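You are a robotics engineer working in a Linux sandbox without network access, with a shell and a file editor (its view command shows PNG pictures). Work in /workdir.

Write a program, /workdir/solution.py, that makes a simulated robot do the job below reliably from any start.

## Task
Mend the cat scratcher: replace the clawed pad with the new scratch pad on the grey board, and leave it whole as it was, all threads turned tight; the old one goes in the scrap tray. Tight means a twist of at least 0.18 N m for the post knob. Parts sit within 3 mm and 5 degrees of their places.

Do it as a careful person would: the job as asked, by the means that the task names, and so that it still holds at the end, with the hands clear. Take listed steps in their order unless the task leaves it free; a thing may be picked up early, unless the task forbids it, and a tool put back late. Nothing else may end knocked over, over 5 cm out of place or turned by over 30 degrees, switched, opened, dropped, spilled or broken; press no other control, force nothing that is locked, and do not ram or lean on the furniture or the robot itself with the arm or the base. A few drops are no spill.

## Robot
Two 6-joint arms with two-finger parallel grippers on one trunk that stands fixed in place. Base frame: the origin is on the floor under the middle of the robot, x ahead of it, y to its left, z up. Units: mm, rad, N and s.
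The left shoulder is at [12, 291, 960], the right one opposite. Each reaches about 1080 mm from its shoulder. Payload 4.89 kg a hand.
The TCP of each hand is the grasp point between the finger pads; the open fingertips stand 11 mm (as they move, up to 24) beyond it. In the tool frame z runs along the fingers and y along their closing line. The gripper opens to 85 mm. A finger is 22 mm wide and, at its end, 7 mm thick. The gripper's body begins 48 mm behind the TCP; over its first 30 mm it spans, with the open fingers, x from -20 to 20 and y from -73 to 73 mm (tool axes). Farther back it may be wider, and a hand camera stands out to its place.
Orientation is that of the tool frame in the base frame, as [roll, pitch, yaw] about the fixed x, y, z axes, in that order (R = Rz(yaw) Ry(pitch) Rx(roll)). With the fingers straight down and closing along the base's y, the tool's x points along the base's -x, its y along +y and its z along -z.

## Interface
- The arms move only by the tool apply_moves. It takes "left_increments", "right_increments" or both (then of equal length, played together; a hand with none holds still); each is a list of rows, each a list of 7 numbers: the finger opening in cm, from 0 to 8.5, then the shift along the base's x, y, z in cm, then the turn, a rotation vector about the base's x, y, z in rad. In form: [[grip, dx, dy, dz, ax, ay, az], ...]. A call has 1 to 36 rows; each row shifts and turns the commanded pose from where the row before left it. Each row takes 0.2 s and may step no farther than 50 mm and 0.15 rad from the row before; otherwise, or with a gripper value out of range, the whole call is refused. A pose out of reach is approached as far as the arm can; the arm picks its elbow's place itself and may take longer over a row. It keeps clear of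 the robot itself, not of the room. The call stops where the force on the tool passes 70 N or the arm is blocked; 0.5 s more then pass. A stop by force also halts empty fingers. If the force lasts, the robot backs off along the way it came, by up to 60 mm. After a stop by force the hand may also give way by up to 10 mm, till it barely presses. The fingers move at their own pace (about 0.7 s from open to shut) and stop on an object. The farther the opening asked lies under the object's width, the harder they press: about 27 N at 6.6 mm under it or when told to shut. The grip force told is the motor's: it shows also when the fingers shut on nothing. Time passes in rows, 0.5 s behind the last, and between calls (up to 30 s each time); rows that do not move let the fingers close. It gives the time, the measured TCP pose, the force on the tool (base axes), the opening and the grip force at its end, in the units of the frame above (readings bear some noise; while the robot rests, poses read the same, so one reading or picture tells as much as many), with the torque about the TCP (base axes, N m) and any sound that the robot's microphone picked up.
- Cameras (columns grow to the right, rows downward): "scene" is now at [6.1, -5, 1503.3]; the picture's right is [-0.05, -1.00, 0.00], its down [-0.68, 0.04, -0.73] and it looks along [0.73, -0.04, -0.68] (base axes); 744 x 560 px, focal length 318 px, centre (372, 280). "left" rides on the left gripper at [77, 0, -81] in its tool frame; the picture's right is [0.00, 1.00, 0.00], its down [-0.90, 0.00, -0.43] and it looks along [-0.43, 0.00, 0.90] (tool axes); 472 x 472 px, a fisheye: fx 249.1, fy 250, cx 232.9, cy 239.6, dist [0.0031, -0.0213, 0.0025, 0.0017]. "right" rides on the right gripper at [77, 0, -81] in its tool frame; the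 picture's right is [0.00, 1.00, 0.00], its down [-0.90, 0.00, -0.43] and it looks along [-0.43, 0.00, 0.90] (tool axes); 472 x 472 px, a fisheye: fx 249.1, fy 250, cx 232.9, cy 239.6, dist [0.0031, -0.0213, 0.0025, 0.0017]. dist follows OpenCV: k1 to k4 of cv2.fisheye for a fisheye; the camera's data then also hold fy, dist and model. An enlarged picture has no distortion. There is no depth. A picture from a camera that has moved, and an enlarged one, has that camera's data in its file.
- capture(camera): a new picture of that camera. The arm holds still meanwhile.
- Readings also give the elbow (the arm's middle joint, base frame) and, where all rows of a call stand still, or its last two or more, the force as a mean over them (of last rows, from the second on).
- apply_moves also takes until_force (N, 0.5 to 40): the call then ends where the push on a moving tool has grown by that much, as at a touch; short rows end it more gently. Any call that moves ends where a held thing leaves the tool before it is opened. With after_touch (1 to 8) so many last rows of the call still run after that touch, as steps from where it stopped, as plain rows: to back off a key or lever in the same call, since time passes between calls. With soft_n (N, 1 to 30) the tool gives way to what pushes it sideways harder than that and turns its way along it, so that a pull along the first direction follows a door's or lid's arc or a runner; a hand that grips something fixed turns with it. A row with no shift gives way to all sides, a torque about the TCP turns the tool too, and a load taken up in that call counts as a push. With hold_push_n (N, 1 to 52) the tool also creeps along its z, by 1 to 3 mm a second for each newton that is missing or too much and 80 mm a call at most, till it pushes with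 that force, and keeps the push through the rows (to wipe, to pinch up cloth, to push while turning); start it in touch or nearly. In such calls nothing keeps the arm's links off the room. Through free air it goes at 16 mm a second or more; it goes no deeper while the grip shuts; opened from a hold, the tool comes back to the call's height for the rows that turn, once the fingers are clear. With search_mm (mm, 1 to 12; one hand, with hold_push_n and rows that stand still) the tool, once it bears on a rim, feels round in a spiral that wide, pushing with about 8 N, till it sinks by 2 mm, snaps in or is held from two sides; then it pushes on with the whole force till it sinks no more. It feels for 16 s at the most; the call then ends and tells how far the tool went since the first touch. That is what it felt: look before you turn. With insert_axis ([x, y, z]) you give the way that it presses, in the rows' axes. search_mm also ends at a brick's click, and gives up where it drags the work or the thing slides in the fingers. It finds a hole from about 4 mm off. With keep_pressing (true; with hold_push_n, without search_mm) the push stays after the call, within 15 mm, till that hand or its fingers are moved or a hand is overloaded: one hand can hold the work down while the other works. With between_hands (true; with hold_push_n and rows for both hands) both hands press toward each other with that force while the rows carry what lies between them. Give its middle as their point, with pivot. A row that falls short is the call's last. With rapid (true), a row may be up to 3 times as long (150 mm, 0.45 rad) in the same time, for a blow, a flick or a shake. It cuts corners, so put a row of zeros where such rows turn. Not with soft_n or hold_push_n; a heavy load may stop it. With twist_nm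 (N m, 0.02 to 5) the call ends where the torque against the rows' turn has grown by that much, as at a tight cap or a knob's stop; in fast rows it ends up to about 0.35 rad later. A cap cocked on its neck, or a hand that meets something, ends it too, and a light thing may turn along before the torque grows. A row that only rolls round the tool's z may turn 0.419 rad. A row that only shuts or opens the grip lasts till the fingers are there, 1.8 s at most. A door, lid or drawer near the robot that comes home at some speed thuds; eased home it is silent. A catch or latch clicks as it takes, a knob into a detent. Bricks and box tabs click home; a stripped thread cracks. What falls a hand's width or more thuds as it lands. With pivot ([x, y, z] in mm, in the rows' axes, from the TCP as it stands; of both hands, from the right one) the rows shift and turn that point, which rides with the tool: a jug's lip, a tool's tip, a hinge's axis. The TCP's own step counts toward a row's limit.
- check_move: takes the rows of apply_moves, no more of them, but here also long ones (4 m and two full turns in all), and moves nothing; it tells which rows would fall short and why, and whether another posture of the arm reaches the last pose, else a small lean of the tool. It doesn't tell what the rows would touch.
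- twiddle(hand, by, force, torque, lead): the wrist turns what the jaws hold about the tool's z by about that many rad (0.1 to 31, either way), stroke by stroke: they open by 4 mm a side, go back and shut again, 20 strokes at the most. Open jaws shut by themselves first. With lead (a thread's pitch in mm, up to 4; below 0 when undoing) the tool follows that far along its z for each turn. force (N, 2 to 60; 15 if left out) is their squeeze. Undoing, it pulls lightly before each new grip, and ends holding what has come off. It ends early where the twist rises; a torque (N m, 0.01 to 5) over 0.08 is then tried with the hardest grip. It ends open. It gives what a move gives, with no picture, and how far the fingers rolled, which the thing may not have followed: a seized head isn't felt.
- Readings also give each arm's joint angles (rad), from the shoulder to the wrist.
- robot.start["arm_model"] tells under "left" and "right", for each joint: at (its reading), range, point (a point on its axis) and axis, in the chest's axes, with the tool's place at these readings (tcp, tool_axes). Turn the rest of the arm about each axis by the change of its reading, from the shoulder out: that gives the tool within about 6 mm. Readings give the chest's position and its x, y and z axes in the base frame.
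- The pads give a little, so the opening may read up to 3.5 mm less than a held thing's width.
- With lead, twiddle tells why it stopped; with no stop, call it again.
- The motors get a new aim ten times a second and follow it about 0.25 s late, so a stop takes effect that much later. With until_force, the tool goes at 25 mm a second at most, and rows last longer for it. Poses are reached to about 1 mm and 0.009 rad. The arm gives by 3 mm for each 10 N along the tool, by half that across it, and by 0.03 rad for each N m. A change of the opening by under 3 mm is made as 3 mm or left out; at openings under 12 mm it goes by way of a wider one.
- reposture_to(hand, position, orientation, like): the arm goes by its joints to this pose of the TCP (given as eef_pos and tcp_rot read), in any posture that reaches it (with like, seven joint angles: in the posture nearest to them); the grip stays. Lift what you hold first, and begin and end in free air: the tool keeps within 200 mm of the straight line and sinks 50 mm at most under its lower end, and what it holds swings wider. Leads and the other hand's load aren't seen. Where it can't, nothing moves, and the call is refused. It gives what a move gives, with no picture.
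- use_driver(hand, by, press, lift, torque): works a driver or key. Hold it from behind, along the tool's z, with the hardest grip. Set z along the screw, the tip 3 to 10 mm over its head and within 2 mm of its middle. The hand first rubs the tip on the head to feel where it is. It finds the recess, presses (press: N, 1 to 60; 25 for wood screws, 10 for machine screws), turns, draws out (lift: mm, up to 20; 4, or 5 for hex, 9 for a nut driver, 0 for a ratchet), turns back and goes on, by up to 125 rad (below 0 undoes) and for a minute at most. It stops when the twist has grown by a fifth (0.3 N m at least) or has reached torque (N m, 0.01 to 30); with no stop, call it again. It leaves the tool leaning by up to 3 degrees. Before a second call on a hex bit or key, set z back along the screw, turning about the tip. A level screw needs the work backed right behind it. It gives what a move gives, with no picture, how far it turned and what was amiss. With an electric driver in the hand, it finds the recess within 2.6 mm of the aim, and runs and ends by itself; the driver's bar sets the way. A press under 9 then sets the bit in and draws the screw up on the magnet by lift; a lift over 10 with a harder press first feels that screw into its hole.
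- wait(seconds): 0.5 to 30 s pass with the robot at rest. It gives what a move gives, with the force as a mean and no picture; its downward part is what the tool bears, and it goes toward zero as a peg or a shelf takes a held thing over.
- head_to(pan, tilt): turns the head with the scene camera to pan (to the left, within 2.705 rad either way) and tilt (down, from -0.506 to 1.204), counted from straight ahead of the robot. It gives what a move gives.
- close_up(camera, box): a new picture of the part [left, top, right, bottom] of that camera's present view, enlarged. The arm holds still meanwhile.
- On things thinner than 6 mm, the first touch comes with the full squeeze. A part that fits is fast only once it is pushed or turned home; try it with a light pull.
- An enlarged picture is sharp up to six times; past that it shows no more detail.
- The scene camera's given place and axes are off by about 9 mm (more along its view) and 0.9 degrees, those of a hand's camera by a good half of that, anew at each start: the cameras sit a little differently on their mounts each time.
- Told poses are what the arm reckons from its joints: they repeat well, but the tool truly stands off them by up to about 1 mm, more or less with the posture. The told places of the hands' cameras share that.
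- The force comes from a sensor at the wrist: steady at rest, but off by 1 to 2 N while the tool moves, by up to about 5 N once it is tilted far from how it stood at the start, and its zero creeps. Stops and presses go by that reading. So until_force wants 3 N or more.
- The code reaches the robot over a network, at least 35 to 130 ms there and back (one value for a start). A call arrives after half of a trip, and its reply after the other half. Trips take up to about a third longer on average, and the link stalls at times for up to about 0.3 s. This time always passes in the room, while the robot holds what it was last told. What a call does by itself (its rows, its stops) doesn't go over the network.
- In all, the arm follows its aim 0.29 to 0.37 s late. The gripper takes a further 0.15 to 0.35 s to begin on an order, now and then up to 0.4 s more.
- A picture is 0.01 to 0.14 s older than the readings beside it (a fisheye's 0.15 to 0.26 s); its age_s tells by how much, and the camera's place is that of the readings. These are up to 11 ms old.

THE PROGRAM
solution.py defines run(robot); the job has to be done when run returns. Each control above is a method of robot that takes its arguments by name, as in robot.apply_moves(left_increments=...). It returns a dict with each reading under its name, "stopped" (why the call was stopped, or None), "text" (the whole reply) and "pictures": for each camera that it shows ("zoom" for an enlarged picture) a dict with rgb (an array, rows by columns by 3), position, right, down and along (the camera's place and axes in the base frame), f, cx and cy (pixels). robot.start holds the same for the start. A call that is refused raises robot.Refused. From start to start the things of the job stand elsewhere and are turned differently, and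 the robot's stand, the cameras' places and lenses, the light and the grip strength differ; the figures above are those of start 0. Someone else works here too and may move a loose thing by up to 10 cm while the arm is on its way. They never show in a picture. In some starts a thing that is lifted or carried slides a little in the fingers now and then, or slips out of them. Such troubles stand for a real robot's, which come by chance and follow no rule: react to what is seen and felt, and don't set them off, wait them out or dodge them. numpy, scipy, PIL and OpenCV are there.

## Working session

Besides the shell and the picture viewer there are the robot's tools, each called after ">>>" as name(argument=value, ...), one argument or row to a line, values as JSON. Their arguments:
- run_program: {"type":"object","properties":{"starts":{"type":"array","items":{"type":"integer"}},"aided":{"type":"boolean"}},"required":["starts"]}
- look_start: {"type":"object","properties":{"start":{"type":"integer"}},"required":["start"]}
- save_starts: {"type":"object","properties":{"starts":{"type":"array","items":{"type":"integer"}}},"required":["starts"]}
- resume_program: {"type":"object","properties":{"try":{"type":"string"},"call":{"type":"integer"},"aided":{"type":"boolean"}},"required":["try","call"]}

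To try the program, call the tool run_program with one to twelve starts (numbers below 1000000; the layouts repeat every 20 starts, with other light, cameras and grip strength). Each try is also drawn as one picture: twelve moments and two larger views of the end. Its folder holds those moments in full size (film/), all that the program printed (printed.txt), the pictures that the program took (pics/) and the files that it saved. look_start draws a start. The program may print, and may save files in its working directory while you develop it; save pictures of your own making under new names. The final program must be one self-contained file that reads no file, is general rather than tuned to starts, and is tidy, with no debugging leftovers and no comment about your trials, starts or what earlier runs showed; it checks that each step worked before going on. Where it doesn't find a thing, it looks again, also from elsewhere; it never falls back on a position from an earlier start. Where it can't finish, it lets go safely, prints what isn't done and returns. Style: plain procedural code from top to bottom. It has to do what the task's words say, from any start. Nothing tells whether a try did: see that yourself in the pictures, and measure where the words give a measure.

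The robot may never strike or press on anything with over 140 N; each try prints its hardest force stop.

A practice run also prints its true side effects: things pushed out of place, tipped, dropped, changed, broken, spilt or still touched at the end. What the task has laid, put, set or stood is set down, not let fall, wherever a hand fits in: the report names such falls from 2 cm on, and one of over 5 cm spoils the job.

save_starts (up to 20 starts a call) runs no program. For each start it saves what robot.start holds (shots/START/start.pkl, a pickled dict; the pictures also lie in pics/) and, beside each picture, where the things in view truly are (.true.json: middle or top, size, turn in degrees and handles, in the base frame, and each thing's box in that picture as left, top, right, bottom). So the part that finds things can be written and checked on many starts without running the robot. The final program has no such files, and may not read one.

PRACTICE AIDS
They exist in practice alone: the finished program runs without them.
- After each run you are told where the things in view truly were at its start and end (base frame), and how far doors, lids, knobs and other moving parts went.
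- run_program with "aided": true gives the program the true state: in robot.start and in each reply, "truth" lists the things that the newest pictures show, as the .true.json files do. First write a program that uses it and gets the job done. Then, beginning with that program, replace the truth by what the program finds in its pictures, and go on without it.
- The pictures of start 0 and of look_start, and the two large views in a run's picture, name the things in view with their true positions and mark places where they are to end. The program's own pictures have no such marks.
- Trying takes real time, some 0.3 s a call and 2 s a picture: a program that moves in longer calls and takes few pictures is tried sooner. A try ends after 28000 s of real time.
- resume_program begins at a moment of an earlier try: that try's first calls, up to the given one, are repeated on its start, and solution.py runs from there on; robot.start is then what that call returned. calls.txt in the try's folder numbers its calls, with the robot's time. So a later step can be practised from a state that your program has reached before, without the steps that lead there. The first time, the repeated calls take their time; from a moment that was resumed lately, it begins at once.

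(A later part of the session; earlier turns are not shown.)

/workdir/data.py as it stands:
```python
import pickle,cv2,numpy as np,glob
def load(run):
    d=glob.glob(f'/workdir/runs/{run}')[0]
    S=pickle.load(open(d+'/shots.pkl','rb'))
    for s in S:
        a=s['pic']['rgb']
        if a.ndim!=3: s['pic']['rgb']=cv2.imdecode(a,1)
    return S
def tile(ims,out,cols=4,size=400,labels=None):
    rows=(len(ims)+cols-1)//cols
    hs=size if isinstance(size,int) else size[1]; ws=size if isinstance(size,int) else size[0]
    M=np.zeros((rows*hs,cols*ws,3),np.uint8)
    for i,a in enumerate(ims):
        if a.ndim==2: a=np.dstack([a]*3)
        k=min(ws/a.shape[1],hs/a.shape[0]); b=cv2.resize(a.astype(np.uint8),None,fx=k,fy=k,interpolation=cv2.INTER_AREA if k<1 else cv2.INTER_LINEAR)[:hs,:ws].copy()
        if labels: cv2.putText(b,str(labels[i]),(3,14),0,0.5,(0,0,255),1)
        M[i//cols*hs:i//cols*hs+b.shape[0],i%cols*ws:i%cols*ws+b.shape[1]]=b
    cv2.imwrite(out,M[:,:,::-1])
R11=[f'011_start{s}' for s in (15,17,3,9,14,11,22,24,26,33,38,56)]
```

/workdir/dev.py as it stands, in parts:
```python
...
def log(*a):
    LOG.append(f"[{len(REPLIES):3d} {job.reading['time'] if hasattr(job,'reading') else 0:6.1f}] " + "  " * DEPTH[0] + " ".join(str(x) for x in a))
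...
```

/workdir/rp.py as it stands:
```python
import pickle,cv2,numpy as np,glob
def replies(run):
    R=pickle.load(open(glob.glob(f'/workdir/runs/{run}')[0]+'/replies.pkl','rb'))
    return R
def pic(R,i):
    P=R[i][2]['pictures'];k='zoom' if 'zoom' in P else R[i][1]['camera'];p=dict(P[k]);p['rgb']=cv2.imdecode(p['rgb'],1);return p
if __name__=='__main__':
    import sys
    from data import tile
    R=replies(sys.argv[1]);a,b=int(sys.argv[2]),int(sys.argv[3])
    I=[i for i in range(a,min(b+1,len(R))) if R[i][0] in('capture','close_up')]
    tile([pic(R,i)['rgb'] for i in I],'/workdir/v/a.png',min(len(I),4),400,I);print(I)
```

>>> run_program(
  starts=[102,103,104,5,106,107,108,109,110,111,112,113],
  aided=true,
)

```text
start 102: the program ran to its end; ended at 684 s after 404 calls; force stops 0; side effects: none; picture: runs/014_start102/film.png
truly, at the start (base frame, mm): scratcher base middle [737.0, 68.0, 844.0], turned -103.0 degrees; scratch pad middle [737.0, 68.0, 785.0], turned -163.0 degrees; scratch pad middle [737.0, 68.0, 815.0], turned -73.0 degrees; scratch pad middle [737.0, 68.0, 845.0], turned -163.0 degrees; scratch pad middle [783.0, -283.0, 761.0], turned 179.0 degrees; scratch pad middle [737.0, 68.0, 905.0], turned -173.0 degrees; post collar middle [737.0, 68.0, 927.0], turned -103.0 degrees; post knob middle [737.0, 68.0, 949.0], turned -103.0 degrees; clawed pad middle [737.0, 68.0, 875.0], turned -83.0 degrees; scrap top [828.0, 316.0, 744.0], turned -112.0 degrees
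truly, at the end (base frame, mm): scratcher base middle [740.0, 66.0, 844.0], turned -95.0 degrees; scratch pad middle [741.0, 66.0, 785.0], turned -155.0 degrees; scratch pad middle [741.0, 66.0, 815.0], turned -65.0 degrees; scratch pad middle [741.0, 66.0, 845.0], turned -155.0 degrees; scratch pad middle [741.0, 66.0, 875.0], turned -75.0 degrees; scratch pad middle [741.0, 67.0, 905.0], turned -165.0 degrees; post collar middle [741.0, 67.0, 927.0], turned -93.0 degrees; post knob middle [740.0, 66.0, 949.0], turned 113.0 degrees; clawed pad middle [828.0, 316.0, 759.0], turned -22.0 degrees; scrap top [828.0, 316.0, 744.0], turned -112.0 degrees
The scratcher is mended.
calls 404 sim 683.8 real 2775

start 103: the program ran to its end; ended at 523 s after 308 calls; force stops 0; side effects: none; picture: runs/014_start103/film.png
truly, at the start (base frame, mm): scratcher base middle [791.0, -93.0, 844.0], turned -99.0 degrees; scratch pad middle [791.0, -93.0, 785.0], turned -159.0 degrees; scratch pad middle [791.0, -93.0, 815.0], turned -69.0 degrees; scratch pad middle [791.0, -93.0, 845.0], turned -159.0 degrees; scratch pad middle [788.0, -384.0, 761.0], turned -35.0 degrees; scratch pad middle [791.0, -93.0, 905.0], turned -169.0 degrees; post collar middle [791.0, -93.0, 927.0], turned -99.0 degrees; post knob middle [791.0, -93.0, 949.0], turned -99.0 degrees; clawed pad middle [791.0, -93.0, 875.0], turned -79.0 degrees; scrap top [840.0, 189.0, 744.0], turned -80.0 degrees
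truly, at the end (base frame, mm): scratcher base middle [791.0, -94.0, 844.0], turned -99.0 degrees; scratch pad middle [791.0, -94.0, 785.0], turned -159.0 degrees; scratch pad middle [791.0, -94.0, 815.0], turned -69.0 degrees; scratch pad middle [791.0, -94.0, 845.0], turned -159.0 degrees; scratch pad middle [791.0, -94.0, 875.0], turned 102.0 degrees; scratch pad middle [790.0, -550.0, 755.0], turned -180.0 degrees; post collar middle [715.0, -249.0, 747.0], turned -110.0 degrees; post knob middle [812.0, -257.0, 755.0], turned 103.0 degrees; clawed pad middle [841.0, 188.0, 759.0], turned -170.0 degrees; scrap top [840.0, 189.0, 744.0], turned -80.0 degrees
truly, parts that move: gift box right front ear turns from 90 (shut) to 0 (open) degrees: 0 at the start, 0 to 0 on the way, 0 at the end; gift box left front ear turns from 90 (shut) to 0 (open) degrees: -0 at the start, -0 to -0 on the way, -0 at the end
Trying again: the new pad is not on the post.
Trying again: the new pad is not where it was.
Stopped: the new pad is nowhere to be seen. Not done: fitting the new pad, putting the other parts back, tightening the knob.
calls 308 sim 523.3 real 1534

start 104: the program ran to its end; ended at 675 s after 400 calls; force stops 0; side effects: none; picture: runs/014_start104/film.png
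truly, at the start (base frame, mm): scratcher base middle [765.0, 42.0, 844.0], turned -115.0 degrees; scratch pad middle [765.0, 42.0, 785.0], turned -175.0 degrees; scratch pad middle [765.0, 42.0, 815.0], turned -85.0 degrees; scratch pad middle [765.0, 42.0, 845.0], turned -175.0 degrees; scratch pad middle [672.0, -302.0, 761.0], turned 35.0 degrees; scratch pad middle [765.0, 42.0, 905.0], turned 175.0 degrees; post collar middle [765.0, 42.0, 927.0], turned -115.0 degrees; post knob middle [765.0, 42.0, 949.0], turned -115.0 degrees; clawed pad middle [765.0, 42.0, 875.0], turned -95.0 degrees; scrap top [789.0, 291.0, 744.0], turned -77.0 degrees; scrap tray middle [789.0, 291.0, 757.0], turned -77.0 degrees
truly, at the end (base frame, mm): scratcher base middle [770.0, 40.0, 844.0], turned -120.0 degrees; scratch pad middle [770.0, 40.0, 785.0], turned -179.0 degrees; scratch pad middle [770.0, 40.0, 815.0], turned -89.0 degrees; scratch pad middle [770.0, 40.0, 845.0], turned -179.0 degrees; scratch pad middle [770.0, 39.0, 875.0], turned -100.0 degrees; scratch pad middle [770.0, 40.0, 905.0], turned 171.0 degrees; post collar middle [770.0, 40.0, 927.0], turned -120.0 degrees; post knob middle [770.0, 40.0, 949.0], turned 112.0 degrees; clawed pad middle [788.0, 292.0, 759.0], turned 13.0 degrees; scrap top [789.0, 291.0, 744.0], turned -77.0 degrees
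The scratcher is mended.
calls 400 sim 675.4 real 2480

start 5: the program ran to its end; ended at 699 s after 429 calls; force stops 0; side effects: none; picture: runs/014_start5/film.png
truly, at the start (base frame, mm): scratcher base middle [839.0, -136.0, 844.0], turned -87.0 degrees; scratch pad middle [839.0, -136.0, 785.0], turned -147.0 degrees; scratch pad middle [839.0, -136.0, 815.0], turned -57.0 degrees; scratch pad middle [839.0, -136.0, 845.0], turned -147.0 degrees; scratch pad middle [731.0, -379.0, 761.0], turned -135.0 degrees; scratch pad middle [839.0, -136.0, 905.0], turned -157.0 degrees; post collar middle [839.0, -136.0, 927.0], turned -87.0 degrees; post knob middle [839.0, -136.0, 949.0], turned -87.0 degrees; clawed pad middle [839.0, -136.0, 875.0], turned -67.0 degrees; scrap top [825.0, 287.0, 744.0], turned -125.0 degrees; grey board middle [799.0, -381.0, 743.0], turned -80.0 degrees
truly, at the end (base frame, mm): scratcher base middle [839.0, -136.0, 844.0], turned -87.0 degrees; scratch pad middle [839.0, -136.0, 785.0], turned -147.0 degrees; scratch pad middle [839.0, -136.0, 815.0], turned -57.0 degrees; scratch pad middle [839.0, -136.0, 845.0], turned -147.0 degrees; scratch pad middle [839.0, -137.0, 875.0], turned 113.0 degrees; scratch pad middle [838.0, -136.0, 905.0], turned -157.0 degrees; post collar middle [838.0, -137.0, 927.0], turned -88.0 degrees; post knob middle [839.0, -136.0, 949.0], turned 148.0 degrees; clawed pad middle [822.0, 283.0, 759.0], turned -35.0 degrees; scrap top [825.0, 287.0, 744.0], turned -125.0 degrees
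truly, parts that move: gift box left front ear turns from 90 (shut) to 0 (open) degrees: -0 at the start, -0 to -0 on the way, -0 at the end; gift box front wall turns from 90 (shut) to 0 (open) degrees: -0 at the start, -0 to -0 on the way, -0 at the end
Trying again: the good pad left the fingers.
The scratcher is mended.
calls 429 sim 698.8 real 2371

start 106: the program ran to its end; ended at 595 s after 314 calls; force stops 1, the hardest at 75 N; side effects: cs pad4 broken; cs pad4 is still touched; picture: runs/014_start106/film.png
truly, at the start (base frame, mm): scratcher base middle [778.0, -50.0, 844.0], turned -67.0 degrees; scratch pad middle [778.0, -50.0, 785.0], turned -127.0 degrees; scratch pad middle [778.0, -50.0, 815.0], turned -37.0 degrees; scratch pad middle [778.0, -50.0, 845.0], turned -127.0 degrees; scratch pad middle [781.0, -371.0, 761.0], turned -150.0 degrees; scratch pad middle [778.0, -50.0, 905.0], turned -137.0 degrees; post collar middle [778.0, -50.0, 927.0], turned -67.0 degrees; post knob middle [778.0, -50.0, 949.0], turned -67.0 degrees; clawed pad middle [778.0, -50.0, 875.0], turned -47.0 degrees; scrap top [725.0, 252.0, 744.0], turned -87.0 degrees; scrap tray middle [725.0, 252.0, 757.0], turned -87.0 degrees
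truly, at the end (base frame, mm): scratcher base middle [692.0, 67.0, 844.0], turned -6.0 degrees; scratch pad middle [692.0, 66.0, 785.0], turned -67.0 degrees; scratch pad middle [691.0, 67.0, 815.0], turned 23.0 degrees; scratch pad middle [692.0, 67.0, 845.0], turned -61.0 degrees; scratch pad middle [851.0, -589.0, 813.0], turned -150.0 degrees; scratch pad middle [721.0, -517.0, 755.0], turned 165.0 degrees; post collar middle [790.0, -222.0, 747.0], turned -64.0 degrees; post knob middle [706.0, -198.0, 755.0], turned -154.0 degrees; clawed pad middle [721.0, 257.0, 759.0], turned -178.0 degrees; scrap top [723.0, 260.0, 744.0], turned -89.0 degrees; grey board middle [773.0, -375.0, 743.0], turned -104.0 degrees
truly, parts that move: gift box right front ear turns from 90 (shut) to 0 (open) degrees: 0 at the start, 0 to 0 on the way, 0 at the end; gift box left front ear turns from 90 (shut) to 0 (open) degrees: -0 at the start, -0 to -0 on the way, -0 at the end
Stopped: the new pad cannot be set down. Not done: fitting the new pad, putting the other parts back, tightening the knob.
While setting the load down: the new pad cannot be set down.
calls 314 sim 594.7 real 1953

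start 107: the program ran to its end; ended at 257 s after 155 calls; force stops 0; side effects: none; picture: runs/014_start107/film.png
truly, at the start (base frame, mm): scratcher base middle [806.0, -33.0, 844.0], turned -113.0 degrees; scratch pad middle [806.0, -33.0, 785.0], turned -173.0 degrees; scratch pad middle [806.0, -33.0, 815.0], turned -83.0 degrees; scratch pad middle [806.0, -33.0, 845.0], turned -173.0 degrees; scratch pad middle [865.0, -353.0, 761.0], turned -132.0 degrees; scratch pad middle [806.0, -33.0, 905.0], turned 177.0 degrees; post collar middle [806.0, -33.0, 927.0], turned -113.0 degrees; post knob middle [806.0, -33.0, 949.0], turned -113.0 degrees; clawed pad middle [806.0, -33.0, 875.0], turned -93.0 degrees; scrap top [797.0, 218.0, 744.0], turned -80.0 degrees
truly, at the end (base frame, mm): scratcher base middle [806.0, -33.0, 844.0], turned -112.0 degrees; scratch pad middle [806.0, -33.0, 785.0], turned -172.0 degrees; scratch pad middle [806.0, -33.0, 815.0], turned -82.0 degrees; scratch pad middle [806.0, -33.0, 845.0], turned -172.0 degrees; scratch pad middle [865.0, -353.0, 761.0], turned -132.0 degrees; scratch pad middle [806.0, -33.0, 905.0], turned 178.0 degrees; post collar middle [858.0, -197.0, 747.0], turned -143.0 degrees; post knob middle [736.0, -181.0, 755.0], turned 158.0 degrees; clawed pad middle [806.0, -33.0, 875.0], turned -92.0 degrees; scrap top [797.0, 218.0, 744.0], turned -80.0 degrees
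truly, parts that move: gift box right front ear turns from 90 (shut) to 0 (open) degrees: 0 at the start, 0 to 0 on the way, 0 at the end; gift box front wall turns from 90 (shut) to 0 (open) degrees: -0 at the start, -0 to -0 on the way, -0 at the end
Stopped: the good pad is out of reach. Not done: taking the clawed pad to the scrap tray, fitting the new pad, putting the other parts back, tightening the knob.
calls 155 sim 257.1 real 919

start 108: the program ran to its end; ended at 690 s after 403 calls; force stops 0; side effects: none; picture: runs/014_start108/film.png
truly, at the start (base frame, mm): scratcher base middle [747.0, -11.0, 844.0], turned -46.0 degrees; scratch pad middle [747.0, -11.0, 785.0], turned -106.0 degrees; scratch pad middle [747.0, -11.0, 815.0], turned -16.0 degrees; scratch pad middle [747.0, -11.0, 845.0], turned -106.0 degrees; scratch pad middle [676.0, -289.0, 761.0], turned 111.0 degrees; scratch pad middle [747.0, -11.0, 905.0], turned -116.0 degrees; post collar middle [747.0, -11.0, 927.0], turned -46.0 degrees; post knob middle [747.0, -11.0, 949.0], turned -46.0 degrees; clawed pad middle [747.0, -11.0, 875.0], turned -26.0 degrees; scrap top [770.0, 328.0, 744.0], turned -89.0 degrees; grey board middle [750.0, -280.0, 743.0], turned -97.0 degrees; scrap tray middle [770.0, 328.0, 757.0], turned -89.0 degrees
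truly, at the end (base frame, mm): scratcher base middle [747.0, -11.0, 844.0], turned -46.0 degrees; scratch pad middle [747.0, -11.0, 785.0], turned -106.0 degrees; scratch pad middle [747.0, -11.0, 815.0], turned -16.0 degrees; scratch pad middle [747.0, -11.0, 845.0], turned -106.0 degrees; scratch pad middle [747.0, -12.0, 875.0], turned 155.0 degrees; scratch pad middle [747.0, -10.0, 905.0], turned -116.0 degrees; post collar middle [747.0, -11.0, 927.0], turned -55.0 degrees; post knob middle [747.0, -11.0, 949.0], turned -176.0 degrees; clawed pad middle [771.0, 328.0, 759.0], turned 1.0 degrees; scrap top [770.0, 328.0, 744.0], turned -89.0 degrees
The scratcher is mended.
calls 403 sim 689.5 real 2490

start 109: the program ran to its end; ended at 701 s after 430 calls; force stops 0; side effects: none; picture: runs/014_start109/film.png
truly, at the start (base frame, mm): scratcher base middle [796.0, -74.0, 844.0], turned -119.0 degrees; scratch pad middle [796.0, -74.0, 785.0], turned -179.0 degrees; scratch pad middle [796.0, -74.0, 815.0], turned -89.0 degrees; scratch pad middle [796.0, -74.0, 845.0], turned -179.0 degrees; scratch pad middle [767.0, -378.0, 761.0], turned 88.0 degrees; scratch pad middle [796.0, -74.0, 905.0], turned 171.0 degrees; post collar middle [796.0, -74.0, 927.0], turned -119.0 degrees; post knob middle [796.0, -74.0, 949.0], turned -119.0 degrees; clawed pad middle [796.0, -74.0, 875.0], turned -99.0 degrees; scrap top [819.0, 283.0, 744.0], turned -70.0 degrees; grey board middle [797.0, -361.0, 743.0], turned -73.0 degrees
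truly, at the end (base frame, mm): scratcher base middle [797.0, -72.0, 844.0], turned -121.0 degrees; scratch pad middle [797.0, -72.0, 785.0], turned 179.0 degrees; scratch pad middle [797.0, -72.0, 815.0], turned -91.0 degrees; scratch pad middle [797.0, -72.0, 845.0], turned 179.0 degrees; scratch pad middle [796.0, -72.0, 875.0], turned -101.0 degrees; scratch pad middle [798.0, -72.0, 905.0], turned 169.0 degrees; post collar middle [796.0, -73.0, 927.0], turned -122.0 degrees; post knob middle [797.0, -72.0, 949.0], turned 63.0 degrees; clawed pad middle [820.0, 283.0, 759.0], turned -160.0 degrees; scrap top [819.0, 284.0, 744.0], turned -70.0 degrees
truly, parts that move: gift box left front ear turns from 90 (shut) to 0 (open) degrees: -0 at the start, -0 to -0 on the way, -0 at the end
The scratcher is mended.
calls 430 sim 700.8 real 2516

start 110: the program ran to its end; ended at 709 s after 420 calls; force stops 0; side effects: none; picture: runs/014_start110/film.png
truly, at the start (base frame, mm): scratcher base middle [712.0, -51.0, 844.0], turned -74.0 degrees; scratch pad middle [712.0, -51.0, 785.0], turned -134.0 degrees; scratch pad middle [712.0, -51.0, 815.0], turned -44.0 degrees; scratch pad middle [712.0, -51.0, 845.0], turned -134.0 degrees; scratch pad middle [832.0, -305.0, 761.0], turned 1.0 degrees; scratch pad middle [712.0, -51.0, 905.0], turned -144.0 degrees; post collar middle [712.0, -51.0, 927.0], turned -74.0 degrees; post knob middle [712.0, -51.0, 949.0], turned -74.0 degrees; clawed pad middle [712.0, -51.0, 875.0], turned -54.0 degrees; scrap top [780.0, 244.0, 744.0], turned -93.0 degrees; scrap tray middle [780.0, 244.0, 757.0], turned -93.0 degrees
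truly, at the end (base frame, mm): scratcher base middle [712.0, -50.0, 844.0], turned -74.0 degrees; scratch pad middle [713.0, -50.0, 785.0], turned -134.0 degrees; scratch pad middle [713.0, -50.0, 815.0], turned -44.0 degrees; scratch pad middle [713.0, -50.0, 845.0], turned -134.0 degrees; scratch pad middle [712.0, -50.0, 875.0], turned -55.0 degrees; scratch pad middle [712.0, -50.0, 905.0], turned -144.0 degrees; post collar middle [712.0, -50.0, 927.0], turned -74.0 degrees; post knob middle [712.0, -50.0, 949.0], turned 148.0 degrees; clawed pad middle [777.0, 241.0, 759.0], turned -3.0 degrees; scrap top [780.0, 243.0, 744.0], turned -93.0 degrees
truly, parts that move: gift box left front ear turns from 90 (shut) to 0 (open) degrees: -0 at the start, -0 to -0 on the way, -0 at the end
Trying again: the fingers did not get round the new pad.
The scratcher is mended.
calls 420 sim 708.5 real 2523

start 111: the program ran to its end; ended at 290 s after 163 calls; force stops 0; side effects: none; picture: runs/014_start111/film.png
truly, at the start (base frame, mm): scratcher base middle [831.0, 54.0, 844.0], turned -103.0 degrees; scratch pad middle [831.0, 54.0, 785.0], turned -163.0 degrees; scratch pad middle [831.0, 54.0, 815.0], turned -73.0 degrees; scratch pad middle [831.0, 54.0, 845.0], turned -163.0 degrees; scratch pad middle [797.0, -292.0, 761.0], turned -144.0 degrees; scratch pad middle [831.0, 54.0, 905.0], turned -173.0 degrees; post collar middle [831.0, 54.0, 927.0], turned -103.0 degrees; post knob middle [831.0, 54.0, 949.0], turned -103.0 degrees; clawed pad middle [831.0, 54.0, 875.0], turned -83.0 degrees; scrap top [834.0, 339.0, 744.0], turned -60.0 degrees; scrap tray middle [834.0, 339.0, 757.0], turned -60.0 degrees
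truly, at the end (base frame, mm): scratcher base middle [831.0, 54.0, 844.0], turned -103.0 degrees; scratch pad middle [831.0, 54.0, 785.0], turned -163.0 degrees; scratch pad middle [831.0, 54.0, 815.0], turned -73.0 degrees; scratch pad middle [831.0, 54.0, 845.0], turned -163.0 degrees; scratch pad middle [797.0, -292.0, 761.0], turned -144.0 degrees; scratch pad middle [831.0, 54.0, 905.0], turned -173.0 degrees; post collar middle [659.0, 14.0, 747.0], turned -110.0 degrees; post knob middle [708.0, -54.0, 755.0], turned 149.0 degrees; clawed pad middle [831.0, 54.0, 875.0], turned -83.0 degrees; scrap top [834.0, 339.0, 744.0], turned -60.0 degrees
Stopped: the good pad is out of reach. Not done: taking the clawed pad to the scrap tray, fitting the new pad, putting the other parts back, tightening the knob.
calls 163 sim 289.5 real 1098

start 112: the program ran to its end; ended at 667 s after 413 calls; force stops 0; side effects: none; picture: runs/014_start112/film.png
truly, at the start (base frame, mm): scratcher base middle [726.0, 1.0, 844.0], turned -51.0 degrees; scratch pad middle [726.0, 1.0, 785.0], turned -111.0 degrees; scratch pad middle [726.0, 1.0, 815.0], turned -21.0 degrees; scratch pad middle [726.0, 1.0, 845.0], turned -111.0 degrees; scratch pad middle [737.0, -324.0, 761.0], turned -128.0 degrees; scratch pad middle [726.0, 1.0, 905.0], turned -121.0 degrees; post collar middle [726.0, 1.0, 927.0], turned -51.0 degrees; post knob middle [726.0, 1.0, 949.0], turned -51.0 degrees; clawed pad middle [726.0, 1.0, 875.0], turned -31.0 degrees; scrap top [724.0, 329.0, 744.0], turned -97.0 degrees
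truly, at the end (base frame, mm): scratcher base middle [728.0, -3.0, 844.0], turned -54.0 degrees; scratch pad middle [728.0, -3.0, 785.0], turned -114.0 degrees; scratch pad middle [728.0, -3.0, 815.0], turned -24.0 degrees; scratch pad middle [728.0, -3.0, 845.0], turned -114.0 degrees; scratch pad middle [729.0, -3.0, 875.0], turned 146.0 degrees; scratch pad middle [728.0, -2.0, 905.0], turned -123.0 degrees; post collar middle [728.0, -2.0, 927.0], turned -55.0 degrees; post knob middle [728.0, -3.0, 949.0], turned 117.0 degrees; clawed pad middle [722.0, 328.0, 759.0], turned -6.0 degrees; scrap top [725.0, 329.0, 744.0], turned -97.0 degrees
truly, parts that move: gift box left front ear turns from 90 (shut) to 0 (open) degrees: -0 at the start, -0 to -0 on the way, -0 at the end
The scratcher is mended.
calls 413 sim 667.0 real 2465

start 113: the program ran to its end; ended at 300 s after 168 calls; force stops 0; side effects: none; picture: runs/014_start113/film.png
truly, at the start (base frame, mm): scratcher base middle [774.0, 64.0, 844.0], turned -78.0 degrees; scratch pad middle [774.0, 64.0, 785.0], turned -138.0 degrees; scratch pad middle [774.0, 64.0, 815.0], turned -48.0 degrees; scratch pad middle [774.0, 64.0, 845.0], turned -138.0 degrees; scratch pad middle [810.0, -249.0, 761.0], turned -18.0 degrees; scratch pad middle [774.0, 64.0, 905.0], turned -148.0 degrees; post collar middle [774.0, 64.0, 927.0], turned -78.0 degrees; post knob middle [774.0, 64.0, 949.0], turned -78.0 degrees; clawed pad middle [774.0, 64.0, 875.0], turned -58.0 degrees; scrap top [763.0, 310.0, 744.0], turned -69.0 degrees
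truly, at the end (base frame, mm): scratcher base middle [774.0, 64.0, 844.0], turned -78.0 degrees; scratch pad middle [774.0, 64.0, 785.0], turned -138.0 degrees; scratch pad middle [774.0, 64.0, 815.0], turned -48.0 degrees; scratch pad middle [774.0, 64.0, 845.0], turned -138.0 degrees; scratch pad middle [810.0, -249.0, 761.0], turned -18.0 degrees; scratch pad middle [774.0, 64.0, 905.0], turned -148.0 degrees; post collar middle [665.0, 420.0, 747.0], turned -49.0 degrees; post knob middle [650.0, 169.0, 755.0], turned -151.0 degrees; clawed pad middle [774.0, 64.0, 875.0], turned -58.0 degrees; scrap top [763.0, 310.0, 744.0], turned -69.0 degrees
Trying again: the collar is not where it was put.
Trying again: the collar is not where it was.
Trying again: the collar is not where it was.
Trying again: the collar is not where it was.
Trying again: the collar is not where it was.
Trying again: the collar is not where it was.
Trying again: the collar is not where it was.
Stopped: the collar could not be moved. Not done: taking the clawed pad to the scrap tray, fitting the new pad, putting the other parts back, tightening the knob.
calls 168 sim 299.5 real 1042
```

```bash
cd /workdir; cat > lg.sh <<'E'
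#!/bin/bash
# lg.sh run from to
awk -v a=$2 -v b=$3 '{n=substr($0,2,3)+0; if(n>=a&&n<=b) print}' /workdir/runs/$1/log.txt | sed -E 's/\[0.0, 0.0, 0.0\]//g; s/stopped in row//; s/hand\): the force on the tool change//; s/yaw  tilt/tilt/; s/([0-9]\.[0-9]{2})[0-9]+/\1/g; s/ +/ /g' | cut -c1-${4:-210}
E
chmod +x lg.sh; n=$(grep -n "deliver new pad" runs/014_start106/log.txt | head -1); echo $n; ./lg.sh 014_start106 150 320
```

```text
99:[229 410.8] deliver new pad put_on_post <lambda>
[150 264.5] =fit_on_post good pad [777.4, -51.0, 890.0] [43.5, 0.0, 0.0] support 0.81 | err [-0.6, -1.0, 0.0] yaw 0.5 tilt 0 (scratch pad)
[152 266.8] mv r {'until_force': 6} [802.7, -26.5, 915.9] F [-0.2, 0.3, -0.1] Mz 0.02 w 74.5
[155 274.1] =set_fingers 39.94 w 51.2 gf 40.9 F [0.4, 0.6, 2.3] at [802.7, -27.2, 916.9] lastfit 0.97 [778.0, -50.1, 889.3] [43.5, 0.0, 0.0]
[156 274.1] mv r {'until_force': 5} [802.7, -27.3, 998.3] F [-0.5, 0.3, -0.5] Mz -0.02 w 51.2
[157 280.6] park right
[160 286.6] =pose_in_hand [-32.0, -0.5, -30.6] [-0.3, 0.0, -1.6] support 0.63 | err [1.7, -0.9, -3.4] yaw 0.4 tilt 0 (scratch pad)
[162 288.7] mv r {'until_force': 4} STOP 14 (right [754.2, -525.8, 767.9] F [-0.1, 0.0, 0.6] Mz 0.01 w 51.2
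[164 294.6] =set_fingers 71.94 w 72.8 gf 0.0 F [-0.1, 0.2, -0.2] at [753.0, -526.0, 768.1] lastfit 0.63 [-30.0, -0.5, -15.2] [3.3, 0.0, 14.1]
[166 296.9] =seek True good pad [720.8, -518.6, 735.2] [164.9, -1.6, -1.6] merit 0.90 | err [-0.2, -1.6, -4.8] yaw -0.1 tilt 0 (scratch pad)
[166 296.9] uncover_pad 860.0
[170 304.5] =sight_stud True [777.4, -50.3, 934.0] support 0.90 | err [-0.6, -0.3] base yaw -66.0
[171 304.5] =fit_on_post pad [776.0, -49.6, 860.0] [132.7, 0.0, 0.0] support 0.34 | err [-2.0, 0.4, 0.0] yaw -0.3 tilt 0 (clawed pad)
[173 306.7] =sight_stud True [777.6, -50.2, 934.0] support 0.90 | err [-0.4, -0.2] base yaw -66.0
[174 306.7] =fit_on_post pad [776.9, -50.4, 860.0] [134.4, 0.0, 0.0] support 0.75 | err [-1.1, -0.4, 0.0] yaw 1.4 tilt 0 (clawed pad)
[177 311.7] =sight_stud True [777.5, -50.2, 934.0] support 0.91 | err [-0.5, -0.2] base yaw -66.0
[178 311.7] =fit_on_post pad [776.2, -49.9, 860.0] [134.8, 0.0, 0.0] support 0.76 | err [-1.8, 0.1, 0.0] yaw 1.8 tilt 0 (clawed pad)
[178 311.7] =is_clawed True
[178 311.7] =fit_on_post pad [777.0, -50.2, 830.0] [233.4, 0.0, 0.0] support 0.63 | err [-1.0, -0.2, 0.0] yaw -0.6 tilt 0 (scratch pad)
[178 311.7] deliver clawed pad scrap <lambda>
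[178 311.7] take right clawed pad
[180 314.1] =sight_stud True [777.3, -50.2, 934.0] support 0.93 | err [-0.7, -0.2] base yaw -66.0
[181 314.1] =fit_on_post clawed pad [776.2, -50.0, 860.0] [135.1, 0.0, 0.0] support 0.79 | err [-1.8, -0.0, 0.0] yaw 2.1 tilt 0 (clawed pad)
[185 319.0] mv r {'until_force': 6} [801.2, -74.1, 887.3] F [-0.4, 0.1, 0.0] Mz 0.02 w 74.5
[188 327.7] =set_fingers 39.94 w 51.2 gf 41.0 F [1.1, 0.3, 1.6] at [800.9, -75.1, 886.2] lastfit 0.85 [778.9, -51.3, 856.8] [134.0, 0.0, 0.0]
[189 327.7] mv r {'until_force': 5} [800.8, -74.9, 998.2] F [-0.2, 0.5, -0.6] Mz -0.02 w 50.8
[190 335.5] park right [713.5, 105.7, 740.0, 0.3, 0.0, 0.0]
[193 340.6] =pose_in_hand [-32.1, 0.6, -32.1] [-1.6, 0.0, -1.4] support 0.90 | err [2.2, -0.2, -5.9] yaw 0.3 tilt 0 (clawed pad)
[195 342.2] mv r {'until_force': 4} STOP 14 (right [745.6, 114.6, 766.6] F [0.0, -0.2, 0.2] Mz 0.01 w 50.8
[197 348.1] =set_fingers 71.94 w 72.5 gf 0.0 F [0.0, 0.3, -0.1] at [745.6, 114.7, 766.6] lastfit 0.90 [-32.1, 0.6, -32.1] [-1.6, 0.0, -1.4]
[199 350.3] =seek True clawed pad [710.6, 104.6, 742.6] [19.8, 0.0, 0.0] merit 0.91 | err [-1.4, -1.4, 2.6] yaw 4.8 tilt 0 (clawed pad)
[199 350.3] take left clawed pad
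[204 364.5] =seek True clawed pad [710.3, 105.7, 742.7] [11.8, 0.0, 0.0] merit 0.91 | err [-1.7, -0.3, 2.7] yaw -3.2 tilt 0 (clawed pad)
[208 375.2] =seek True clawed pad [712.9, 106.8, 742.6] [11.1, 0.0, 0.0] merit 0.91 | err [0.9, 0.8, 2.6] yaw -3.9 tilt 0 (clawed pad)
[210 377.1] mv l {'until_force': 6} [678.9, 99.8, 769.3] F [0.2, -1.1, 0.2] Mz 0.01 w 74.5
[213 383.2] =set_fingers 39.94 w 50.8 gf 40.3 F [0.4, -0.4, 1.6] at [678.6, 99.8, 768.6] lastfit 0.91 [709.8, 106.1, 734.1] [15.2, 0.0, 0.0]
[214 385.2] scrap left
[218 394.4] =seek True scrap tray [724.1, 251.7, 742.7] [3.2, 0.0, 0.0] merit 1.00 | err [-0.9, -0.3, 20.7] yaw 0.2 tilt 0 (scrap tray)
[222 399.4] =pose_in_hand [-32.6, -1.7, -35.2] [1.8, 0.0, -1.1] support 0.86 | err [2.2, -0.5, -6.2] yaw -0.1 tilt 0 (clawed pad)
[224 401.2] mv l {'until_force': 4} STOP 20 (left d [757.9, 253.6, 773.2] F [0.6, -0.7, 0.4] Mz 0.03 w 50.8
[226 408.6] =set_fingers 71.94 w 72.5 gf 0.0 F [0.2, -0.5, -0.7] at [757.1, 253.8, 773.1] lastfit 0.86 [-32.6, -1.7, -35.2] [1.8, 0.0, -1.1]
[228 410.8] =seek True clawed pad [720.8, 251.8, 742.5] [4.8, 0.0, 0.0] merit 0.96 | err [-1.2, -0.2, -1.5] yaw 1.8 tilt 0 (clawed pad)
[229 410.8] =seek True scrap tray [724.0, 252.3, 742.4] [3.3, 0.0, 0.0] merit 0.95 | err [-1.0, 0.3, 20.4] yaw 0.3 tilt 0 (scrap tray)
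[229 410.8] deliver new pad put_on_post <lambda>
[229 410.8] take right new pad
[234 423.4] =seek True new pad [780.4, -371.6, 745.2] [30.4, 1.2, 0.2] merit 0.96 | err [-0.6, -0.6, -0.8] yaw 0.4 tilt 0 (scratch pad)
[236 425.1] =seek True new pad [780.6, -372.1, 744.7] [30.5, 0.1, -0.5] merit 0.97 | err [-0.4, -1.1, -1.3] yaw 0.5 tilt 0 (scratch pad)
[238 427.1] mv r {'until_force': 6} [811.3, -354.4, 770.7] F [-0.1, 0.5, 0.2] Mz 0.01 w 74.5
[241 433.8] =set_fingers 39.94 w 48.0 gf 38.3 F [-3.2, -0.7, 4.9] at [810.0, -354.2, 772.2] lastfit 1.00 [781.0, -371.6, 745.5] [30.5, 0.1, -0.5]
[242 435.8] put_on_post right
[246 442.7] =sight_stud True [776.7, -50.6, 934.0] support 0.83 | err [-1.3, -0.6] base yaw -66.0
[247 442.7] =pose_in_hand [-28.3, -1.0, -35.2] [1.1, 0.0, -4.3] support 0.57 | err [3.5, -4.5, -8.6] yaw 1.0 tilt 0 (scratch pad)
[249 445.5] =pose_in_hand [-28.0, -0.9, -35.3] [1.1, 0.0, -4.6] support 0.53 | err [2.5, -3.5, -9.7] yaw 0.8 tilt 4 (scratch pad)
[253 450.4] mv r {'until_force': 7} STOP 14 (right [798.8, -72.5, 956.3] F [0.0, 0.4, 0.9] Mz 0.02 w 48.0
[255 455.0] mv r {'hold_push_n': 8, 'search_mm': 4} [805.4, -72.1, 949.8] F [-4.6, 3.4, 7.8] Mz 0.08 w 48.8
[256 472.4] mv r {'until_force': 3} STOP 3 (right d [805.6, -71.9, 949.7] F [-2.5, 3.7, 0.9] Mz 0.13 w 48.8
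[261 480.7] =sight_stud False [776.7, -50.6, 934.0] support 0.11 | err [12.7, 26.4] base yaw -65.0
[261 480.7] find_post right
[265 485.2] =sight_stud False [767.5, -95.1, 934.0] support 0.09 | err [3.5, -18.1] base yaw -65.0
[266 485.2] =sight_stud False [835.7, -168.9, 934.0] support 0.00 | err [71.7, -91.9] base yaw -65.0
[270 490.1] =sight_stud True [763.8, -78.0, 934.0] support 0.78 | err [-0.2, -1.0] base yaw -65.0
[273 494.8] =sight_stud True [763.1, -77.6, 934.0] support 0.90 | err [-0.9, -0.6] base yaw -65.0
[274 494.8] =pose_in_hand [-30.0, -0.9, -32.6] [0.1, 0.0, -2.5] support 0.63 | err [2.4, -4.1, -6.4] yaw 0.2 tilt 1 (scratch pad)
[276 497.7] =pose_in_hand [-29.4, -1.0, -32.9] [0.8, 0.0, -3.0] support 0.60 | err [1.7, -3.4, -7.3] yaw 1.2 tilt 3 (scratch pad)
[280 502.6] mv r {'until_force': 7} STOP 14 (right [785.1, -99.0, 956.3] F [0.0, 0.2, 0.4] Mz 0.02 w 48.8
[282 507.1] mv r {'hold_push_n': 8, 'search_mm': 4} [791.2, -101.7, 951.1] F [1.3, 7.0, 6.7] Mz -0.17 w 48.8
[283 524.6] mv r {'until_force': 3} STOP 3 (right d [792.0, -101.7, 950.9] F [2.1, 1.6, -0.3] Mz 0.22 w 48.8
[288 532.6] =sight_stud True [767.9, -85.6, 934.0] support 0.85 | err [-1.1, -0.6] base yaw -66.0
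[289 532.6] =pose_in_hand [-30.2, -1.1, -31.9] [0.2, 0.0, -2.2] support 0.64 | err [1.9, -4.0, -6.7] yaw -0.1 tilt 1 (scratch pad)
[291 535.2] =pose_in_hand [-29.4, -1.0, -32.7] [0.7, 0.0, -2.6] support 0.60 | err [1.8, -3.2, -7.8] yaw 0.5 tilt 3 (scratch pad)
[295 540.0] mv r {'until_force': 7} STOP 13 (right [790.2, -106.6, 956.2] F [0.4, 0.0, 1.2] Mz 0.03 w 48.8
[297 544.5] mv r {'hold_push_n': 8, 'search_mm': 4} [795.4, -108.0, 951.2] F [5.8, -2.3, 6.3] Mz 0.0 w 48.8
[298 561.9] mv r {'until_force': 3} STOP 3 (right d [796.3, -107.8, 951.2] F [3.3, -0.9, -0.3] Mz -0.04 w 48.8
[300 566.6] park right
[303 572.6] =pose_in_hand [-35.0, -0.0, -26.0] support 0.11 | err [-15.0, -6.1, -23.9] yaw 3.7 tilt 45 (scratch pad)
[305 574.6] mv r {'until_force': 4} STOP 2 (right hand): the force on the tool passed [771.9, 114.3, 843.4] F [0.7, 0.3, -0.2] Mz 0.02 w 47.5
[311 588.2] =pose_in_hand [-35.0, -0.0, -26.0] support 0.12 | err [-13.8, -8.3, -23.4] yaw -0.1 tilt 45 (scratch pad)
[313 590.3] mv r {'until_force': 4} STOP 6 (right d [867.8, -581.1, 791.3] F [-0.4, 0.2, 0.6] Mz 0.03 w 47.5
[315 594.7] !! park GiveUp the new pad cannot be set down
[315 594.7] !! put_on_post GiveUp the new pad cannot be set down
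[315 594.7] !! deliver GiveUp the new pad cannot be set down
[315 594.7] park right
[315 594.7] !! park GiveUp the new pad cannot be set down
```

View /workdir/runs/014_start106/film.png

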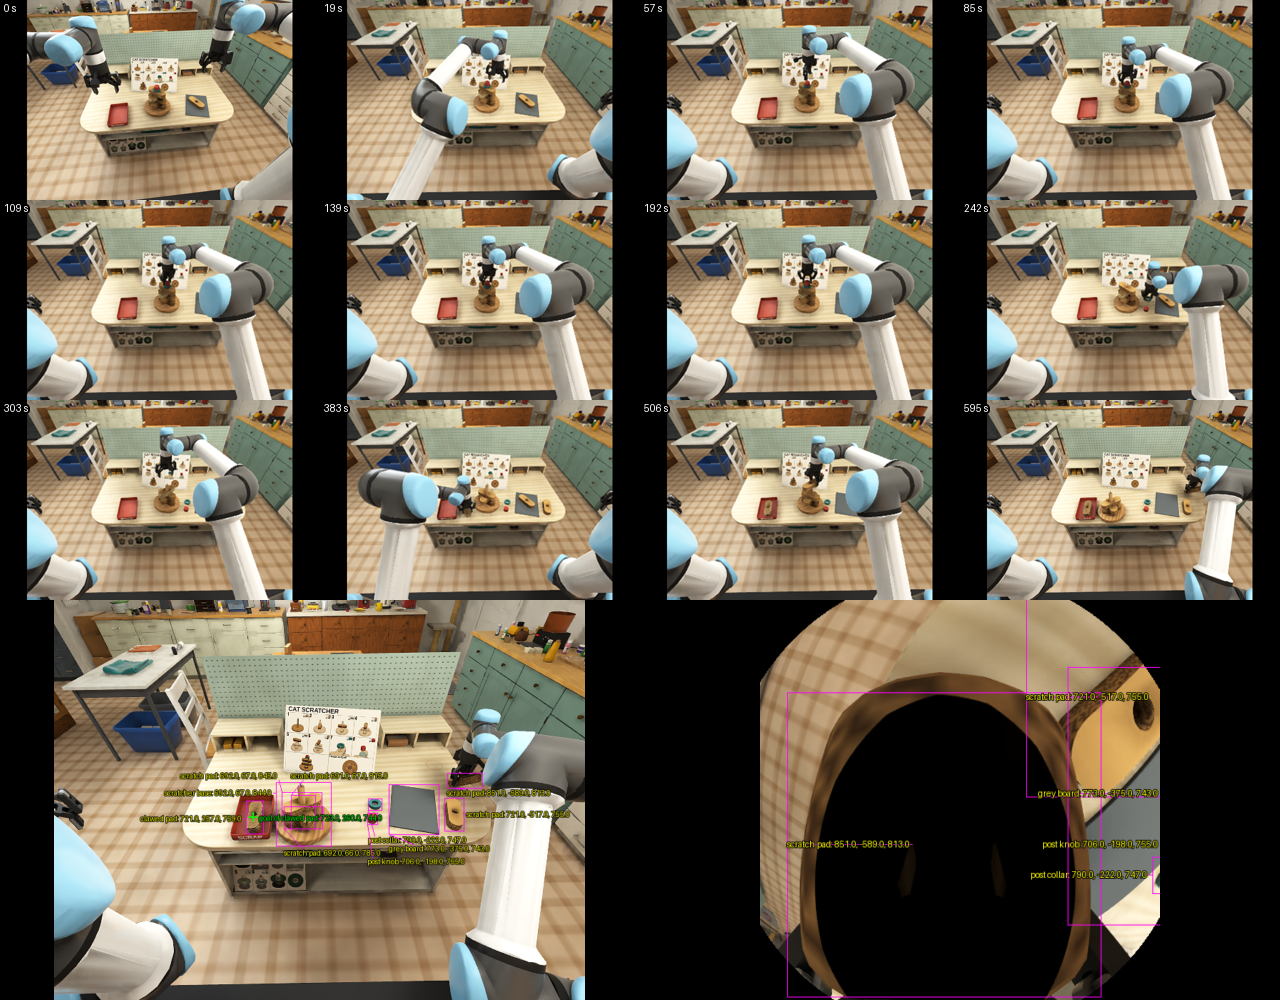

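```bash
cd /workdir; python - <<'E'
from rp import *
from data import tile
R=replies('014_start106')
tile([pic(R,i)['rgb'] for i in (160,240,247,274)],'v/a.png',4,472,[160,240,247,274])
print(R[241][2]['text'][:900])
E
for d in runs/014_start*; do echo $d $(grep -h "=set_fingers 3[79]" $d/log.txt | awk '{for(i=1;i<=NF;i++) if($i=="gf") printf "%s/%s ",$(i-1),$(i+1)}'); done
```

```text
runs/014_start102 51.6/33.8 52.8/33.8 52.8/33.3 51.2/32.6 52.8/33.9 51.6/34.1
runs/014_start103 51.6/37.5 50.4/32.9 50.9/37.0 52.4/37.8 50.4/31.9
runs/014_start104 51.6/34.7 52.8/34.8 52.0/34.2 52.8/34.4 52.8/35.1 51.6/34.9
runs/014_start106 51.5/43.8 51.2/40.9 51.2/41.0 50.8/40.3 48.0/38.3
runs/014_start107 49.9/36.1
runs/014_start108 51.7/28.6 53.1/28.1 52.7/28.8 52.7/28.8 52.7/29.3 51.7/28.5
runs/014_start109 49.9/37.5 52.7/38.0 52.7/38.0 52.7/38.0 52.7/37.4 52.7/37.5 49.9/37.4
runs/014_start110 52.0/36.6 51.2/36.1 50.9/33.1 49.6/31.2 51.2/35.7 52.0/37.2
runs/014_start111 52.1/28.8
runs/014_start112 51.8/29.8 53.1/29.2 52.8/29.2 53.1/29.9 52.8/30.4 51.8/29.6
runs/014_start113 52.0/30.6
runs/014_start5 51.2/29.0 53.2/28.9 52.8/29.0 53.2/28.5 53.2/28.5 53.2/28.6 52.8/29.2 51.2/28.9Traceback (most recent call last):
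  File "<stdin>", line 4, in <module>
  File "/workdir/rp.py", line 6, in pic
    P=R[i][2]['pictures'];k='zoom' if 'zoom' in P else R[i][1]['camera'];p=dict(P[k]);p['rgb']=cv2.imdecode(p['rgb'],1);return p
                                                       ~~~~~~~^^^^^^^^^^
KeyError: 'camera'
```

View /workdir/v/a.png

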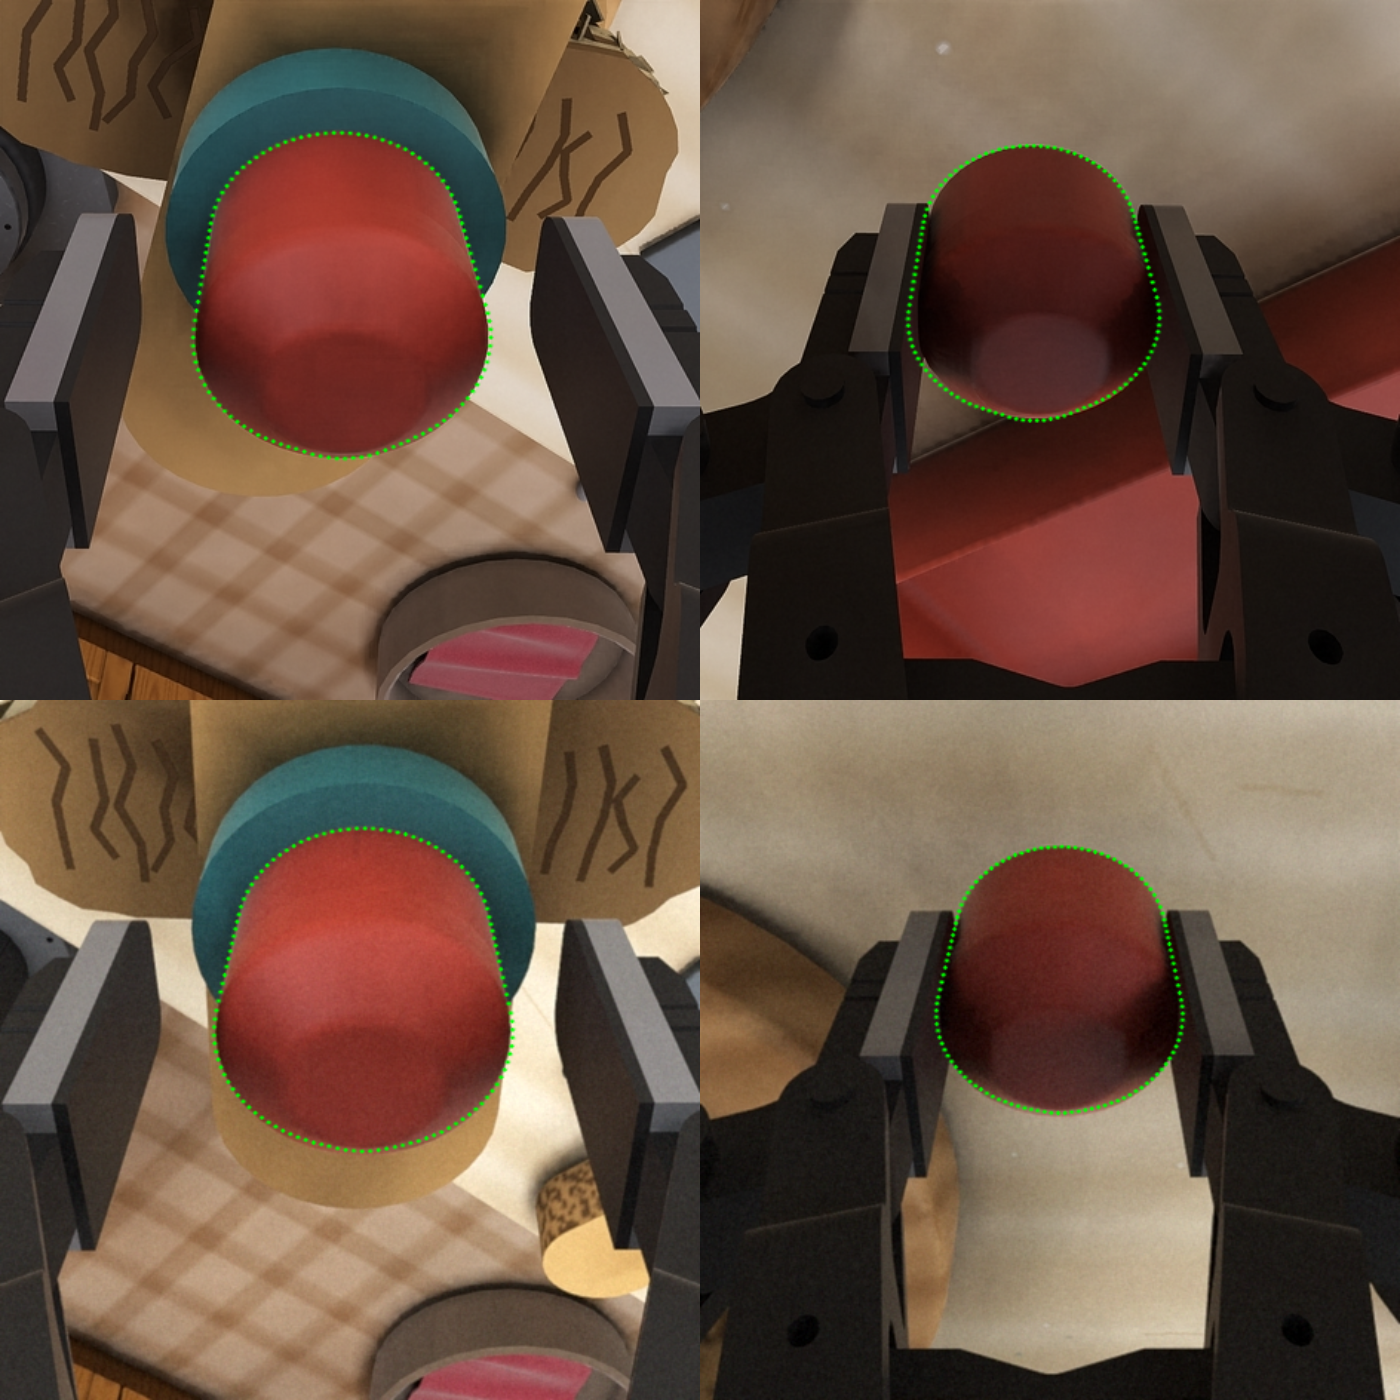

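```bash
cd /workdir; python - <<'E'
from rp import *
from data import tile
R=replies('014_start106')
I=[159,239,246,273]
tile([pic(R,i)['rgb'] for i in I],'v/a.png',4,400,I)
print(R[240][2]['text'][:1200])
E
```

```text
time: 433.8
left_eef_pos: [399.4, 600.7, 1060.6]
left_tcp_rot: [3.138, 0.002, -2.641]
left_ft_force: [0.6, -0.3, -0.9]
left_mean force: [0.59, -0.88, -0.62]
left_moment: [0.06, 0.06, 0.02]
left_grip_width: 85.2
left_gripper_force: 0.1
left_joint angles: [-0.843, -0.302, 0.0, 2.035, 1.737, 1.574, -0.342]
left_elbow: [-18.9, 321.0, 1366.1]
right_eef_pos: [810.0, -354.2, 772.2]
right_tcp_rot: [3.138, -0.004, -2.609]
right_ft_force: [-3.2, -0.7, 4.9]
right_mean force: [-0.83, -0.11, 2.26]
right_moment: [0.08, -0.09, 0.04]
right_grip_width: 48.0
right_gripper_force: 38.3
right_joint angles: [-0.093, 0.855, 0.0, 1.326, 2.176, 1.571, -0.623]
right_elbow: [380.1, -441.9, 1239.1]
right joints allow a turn about the tool's z of: [3.665, -2.443]
chest position: [-0.2, 0.1, 960.2]
chest axes: [[1.0, 0.0, 0.0001], [0.0, 1.0, 0.0], [-0.0001, 0.0, 1.0]]
head pan, tilt: [0.0, 0.752]
heard: crack
```

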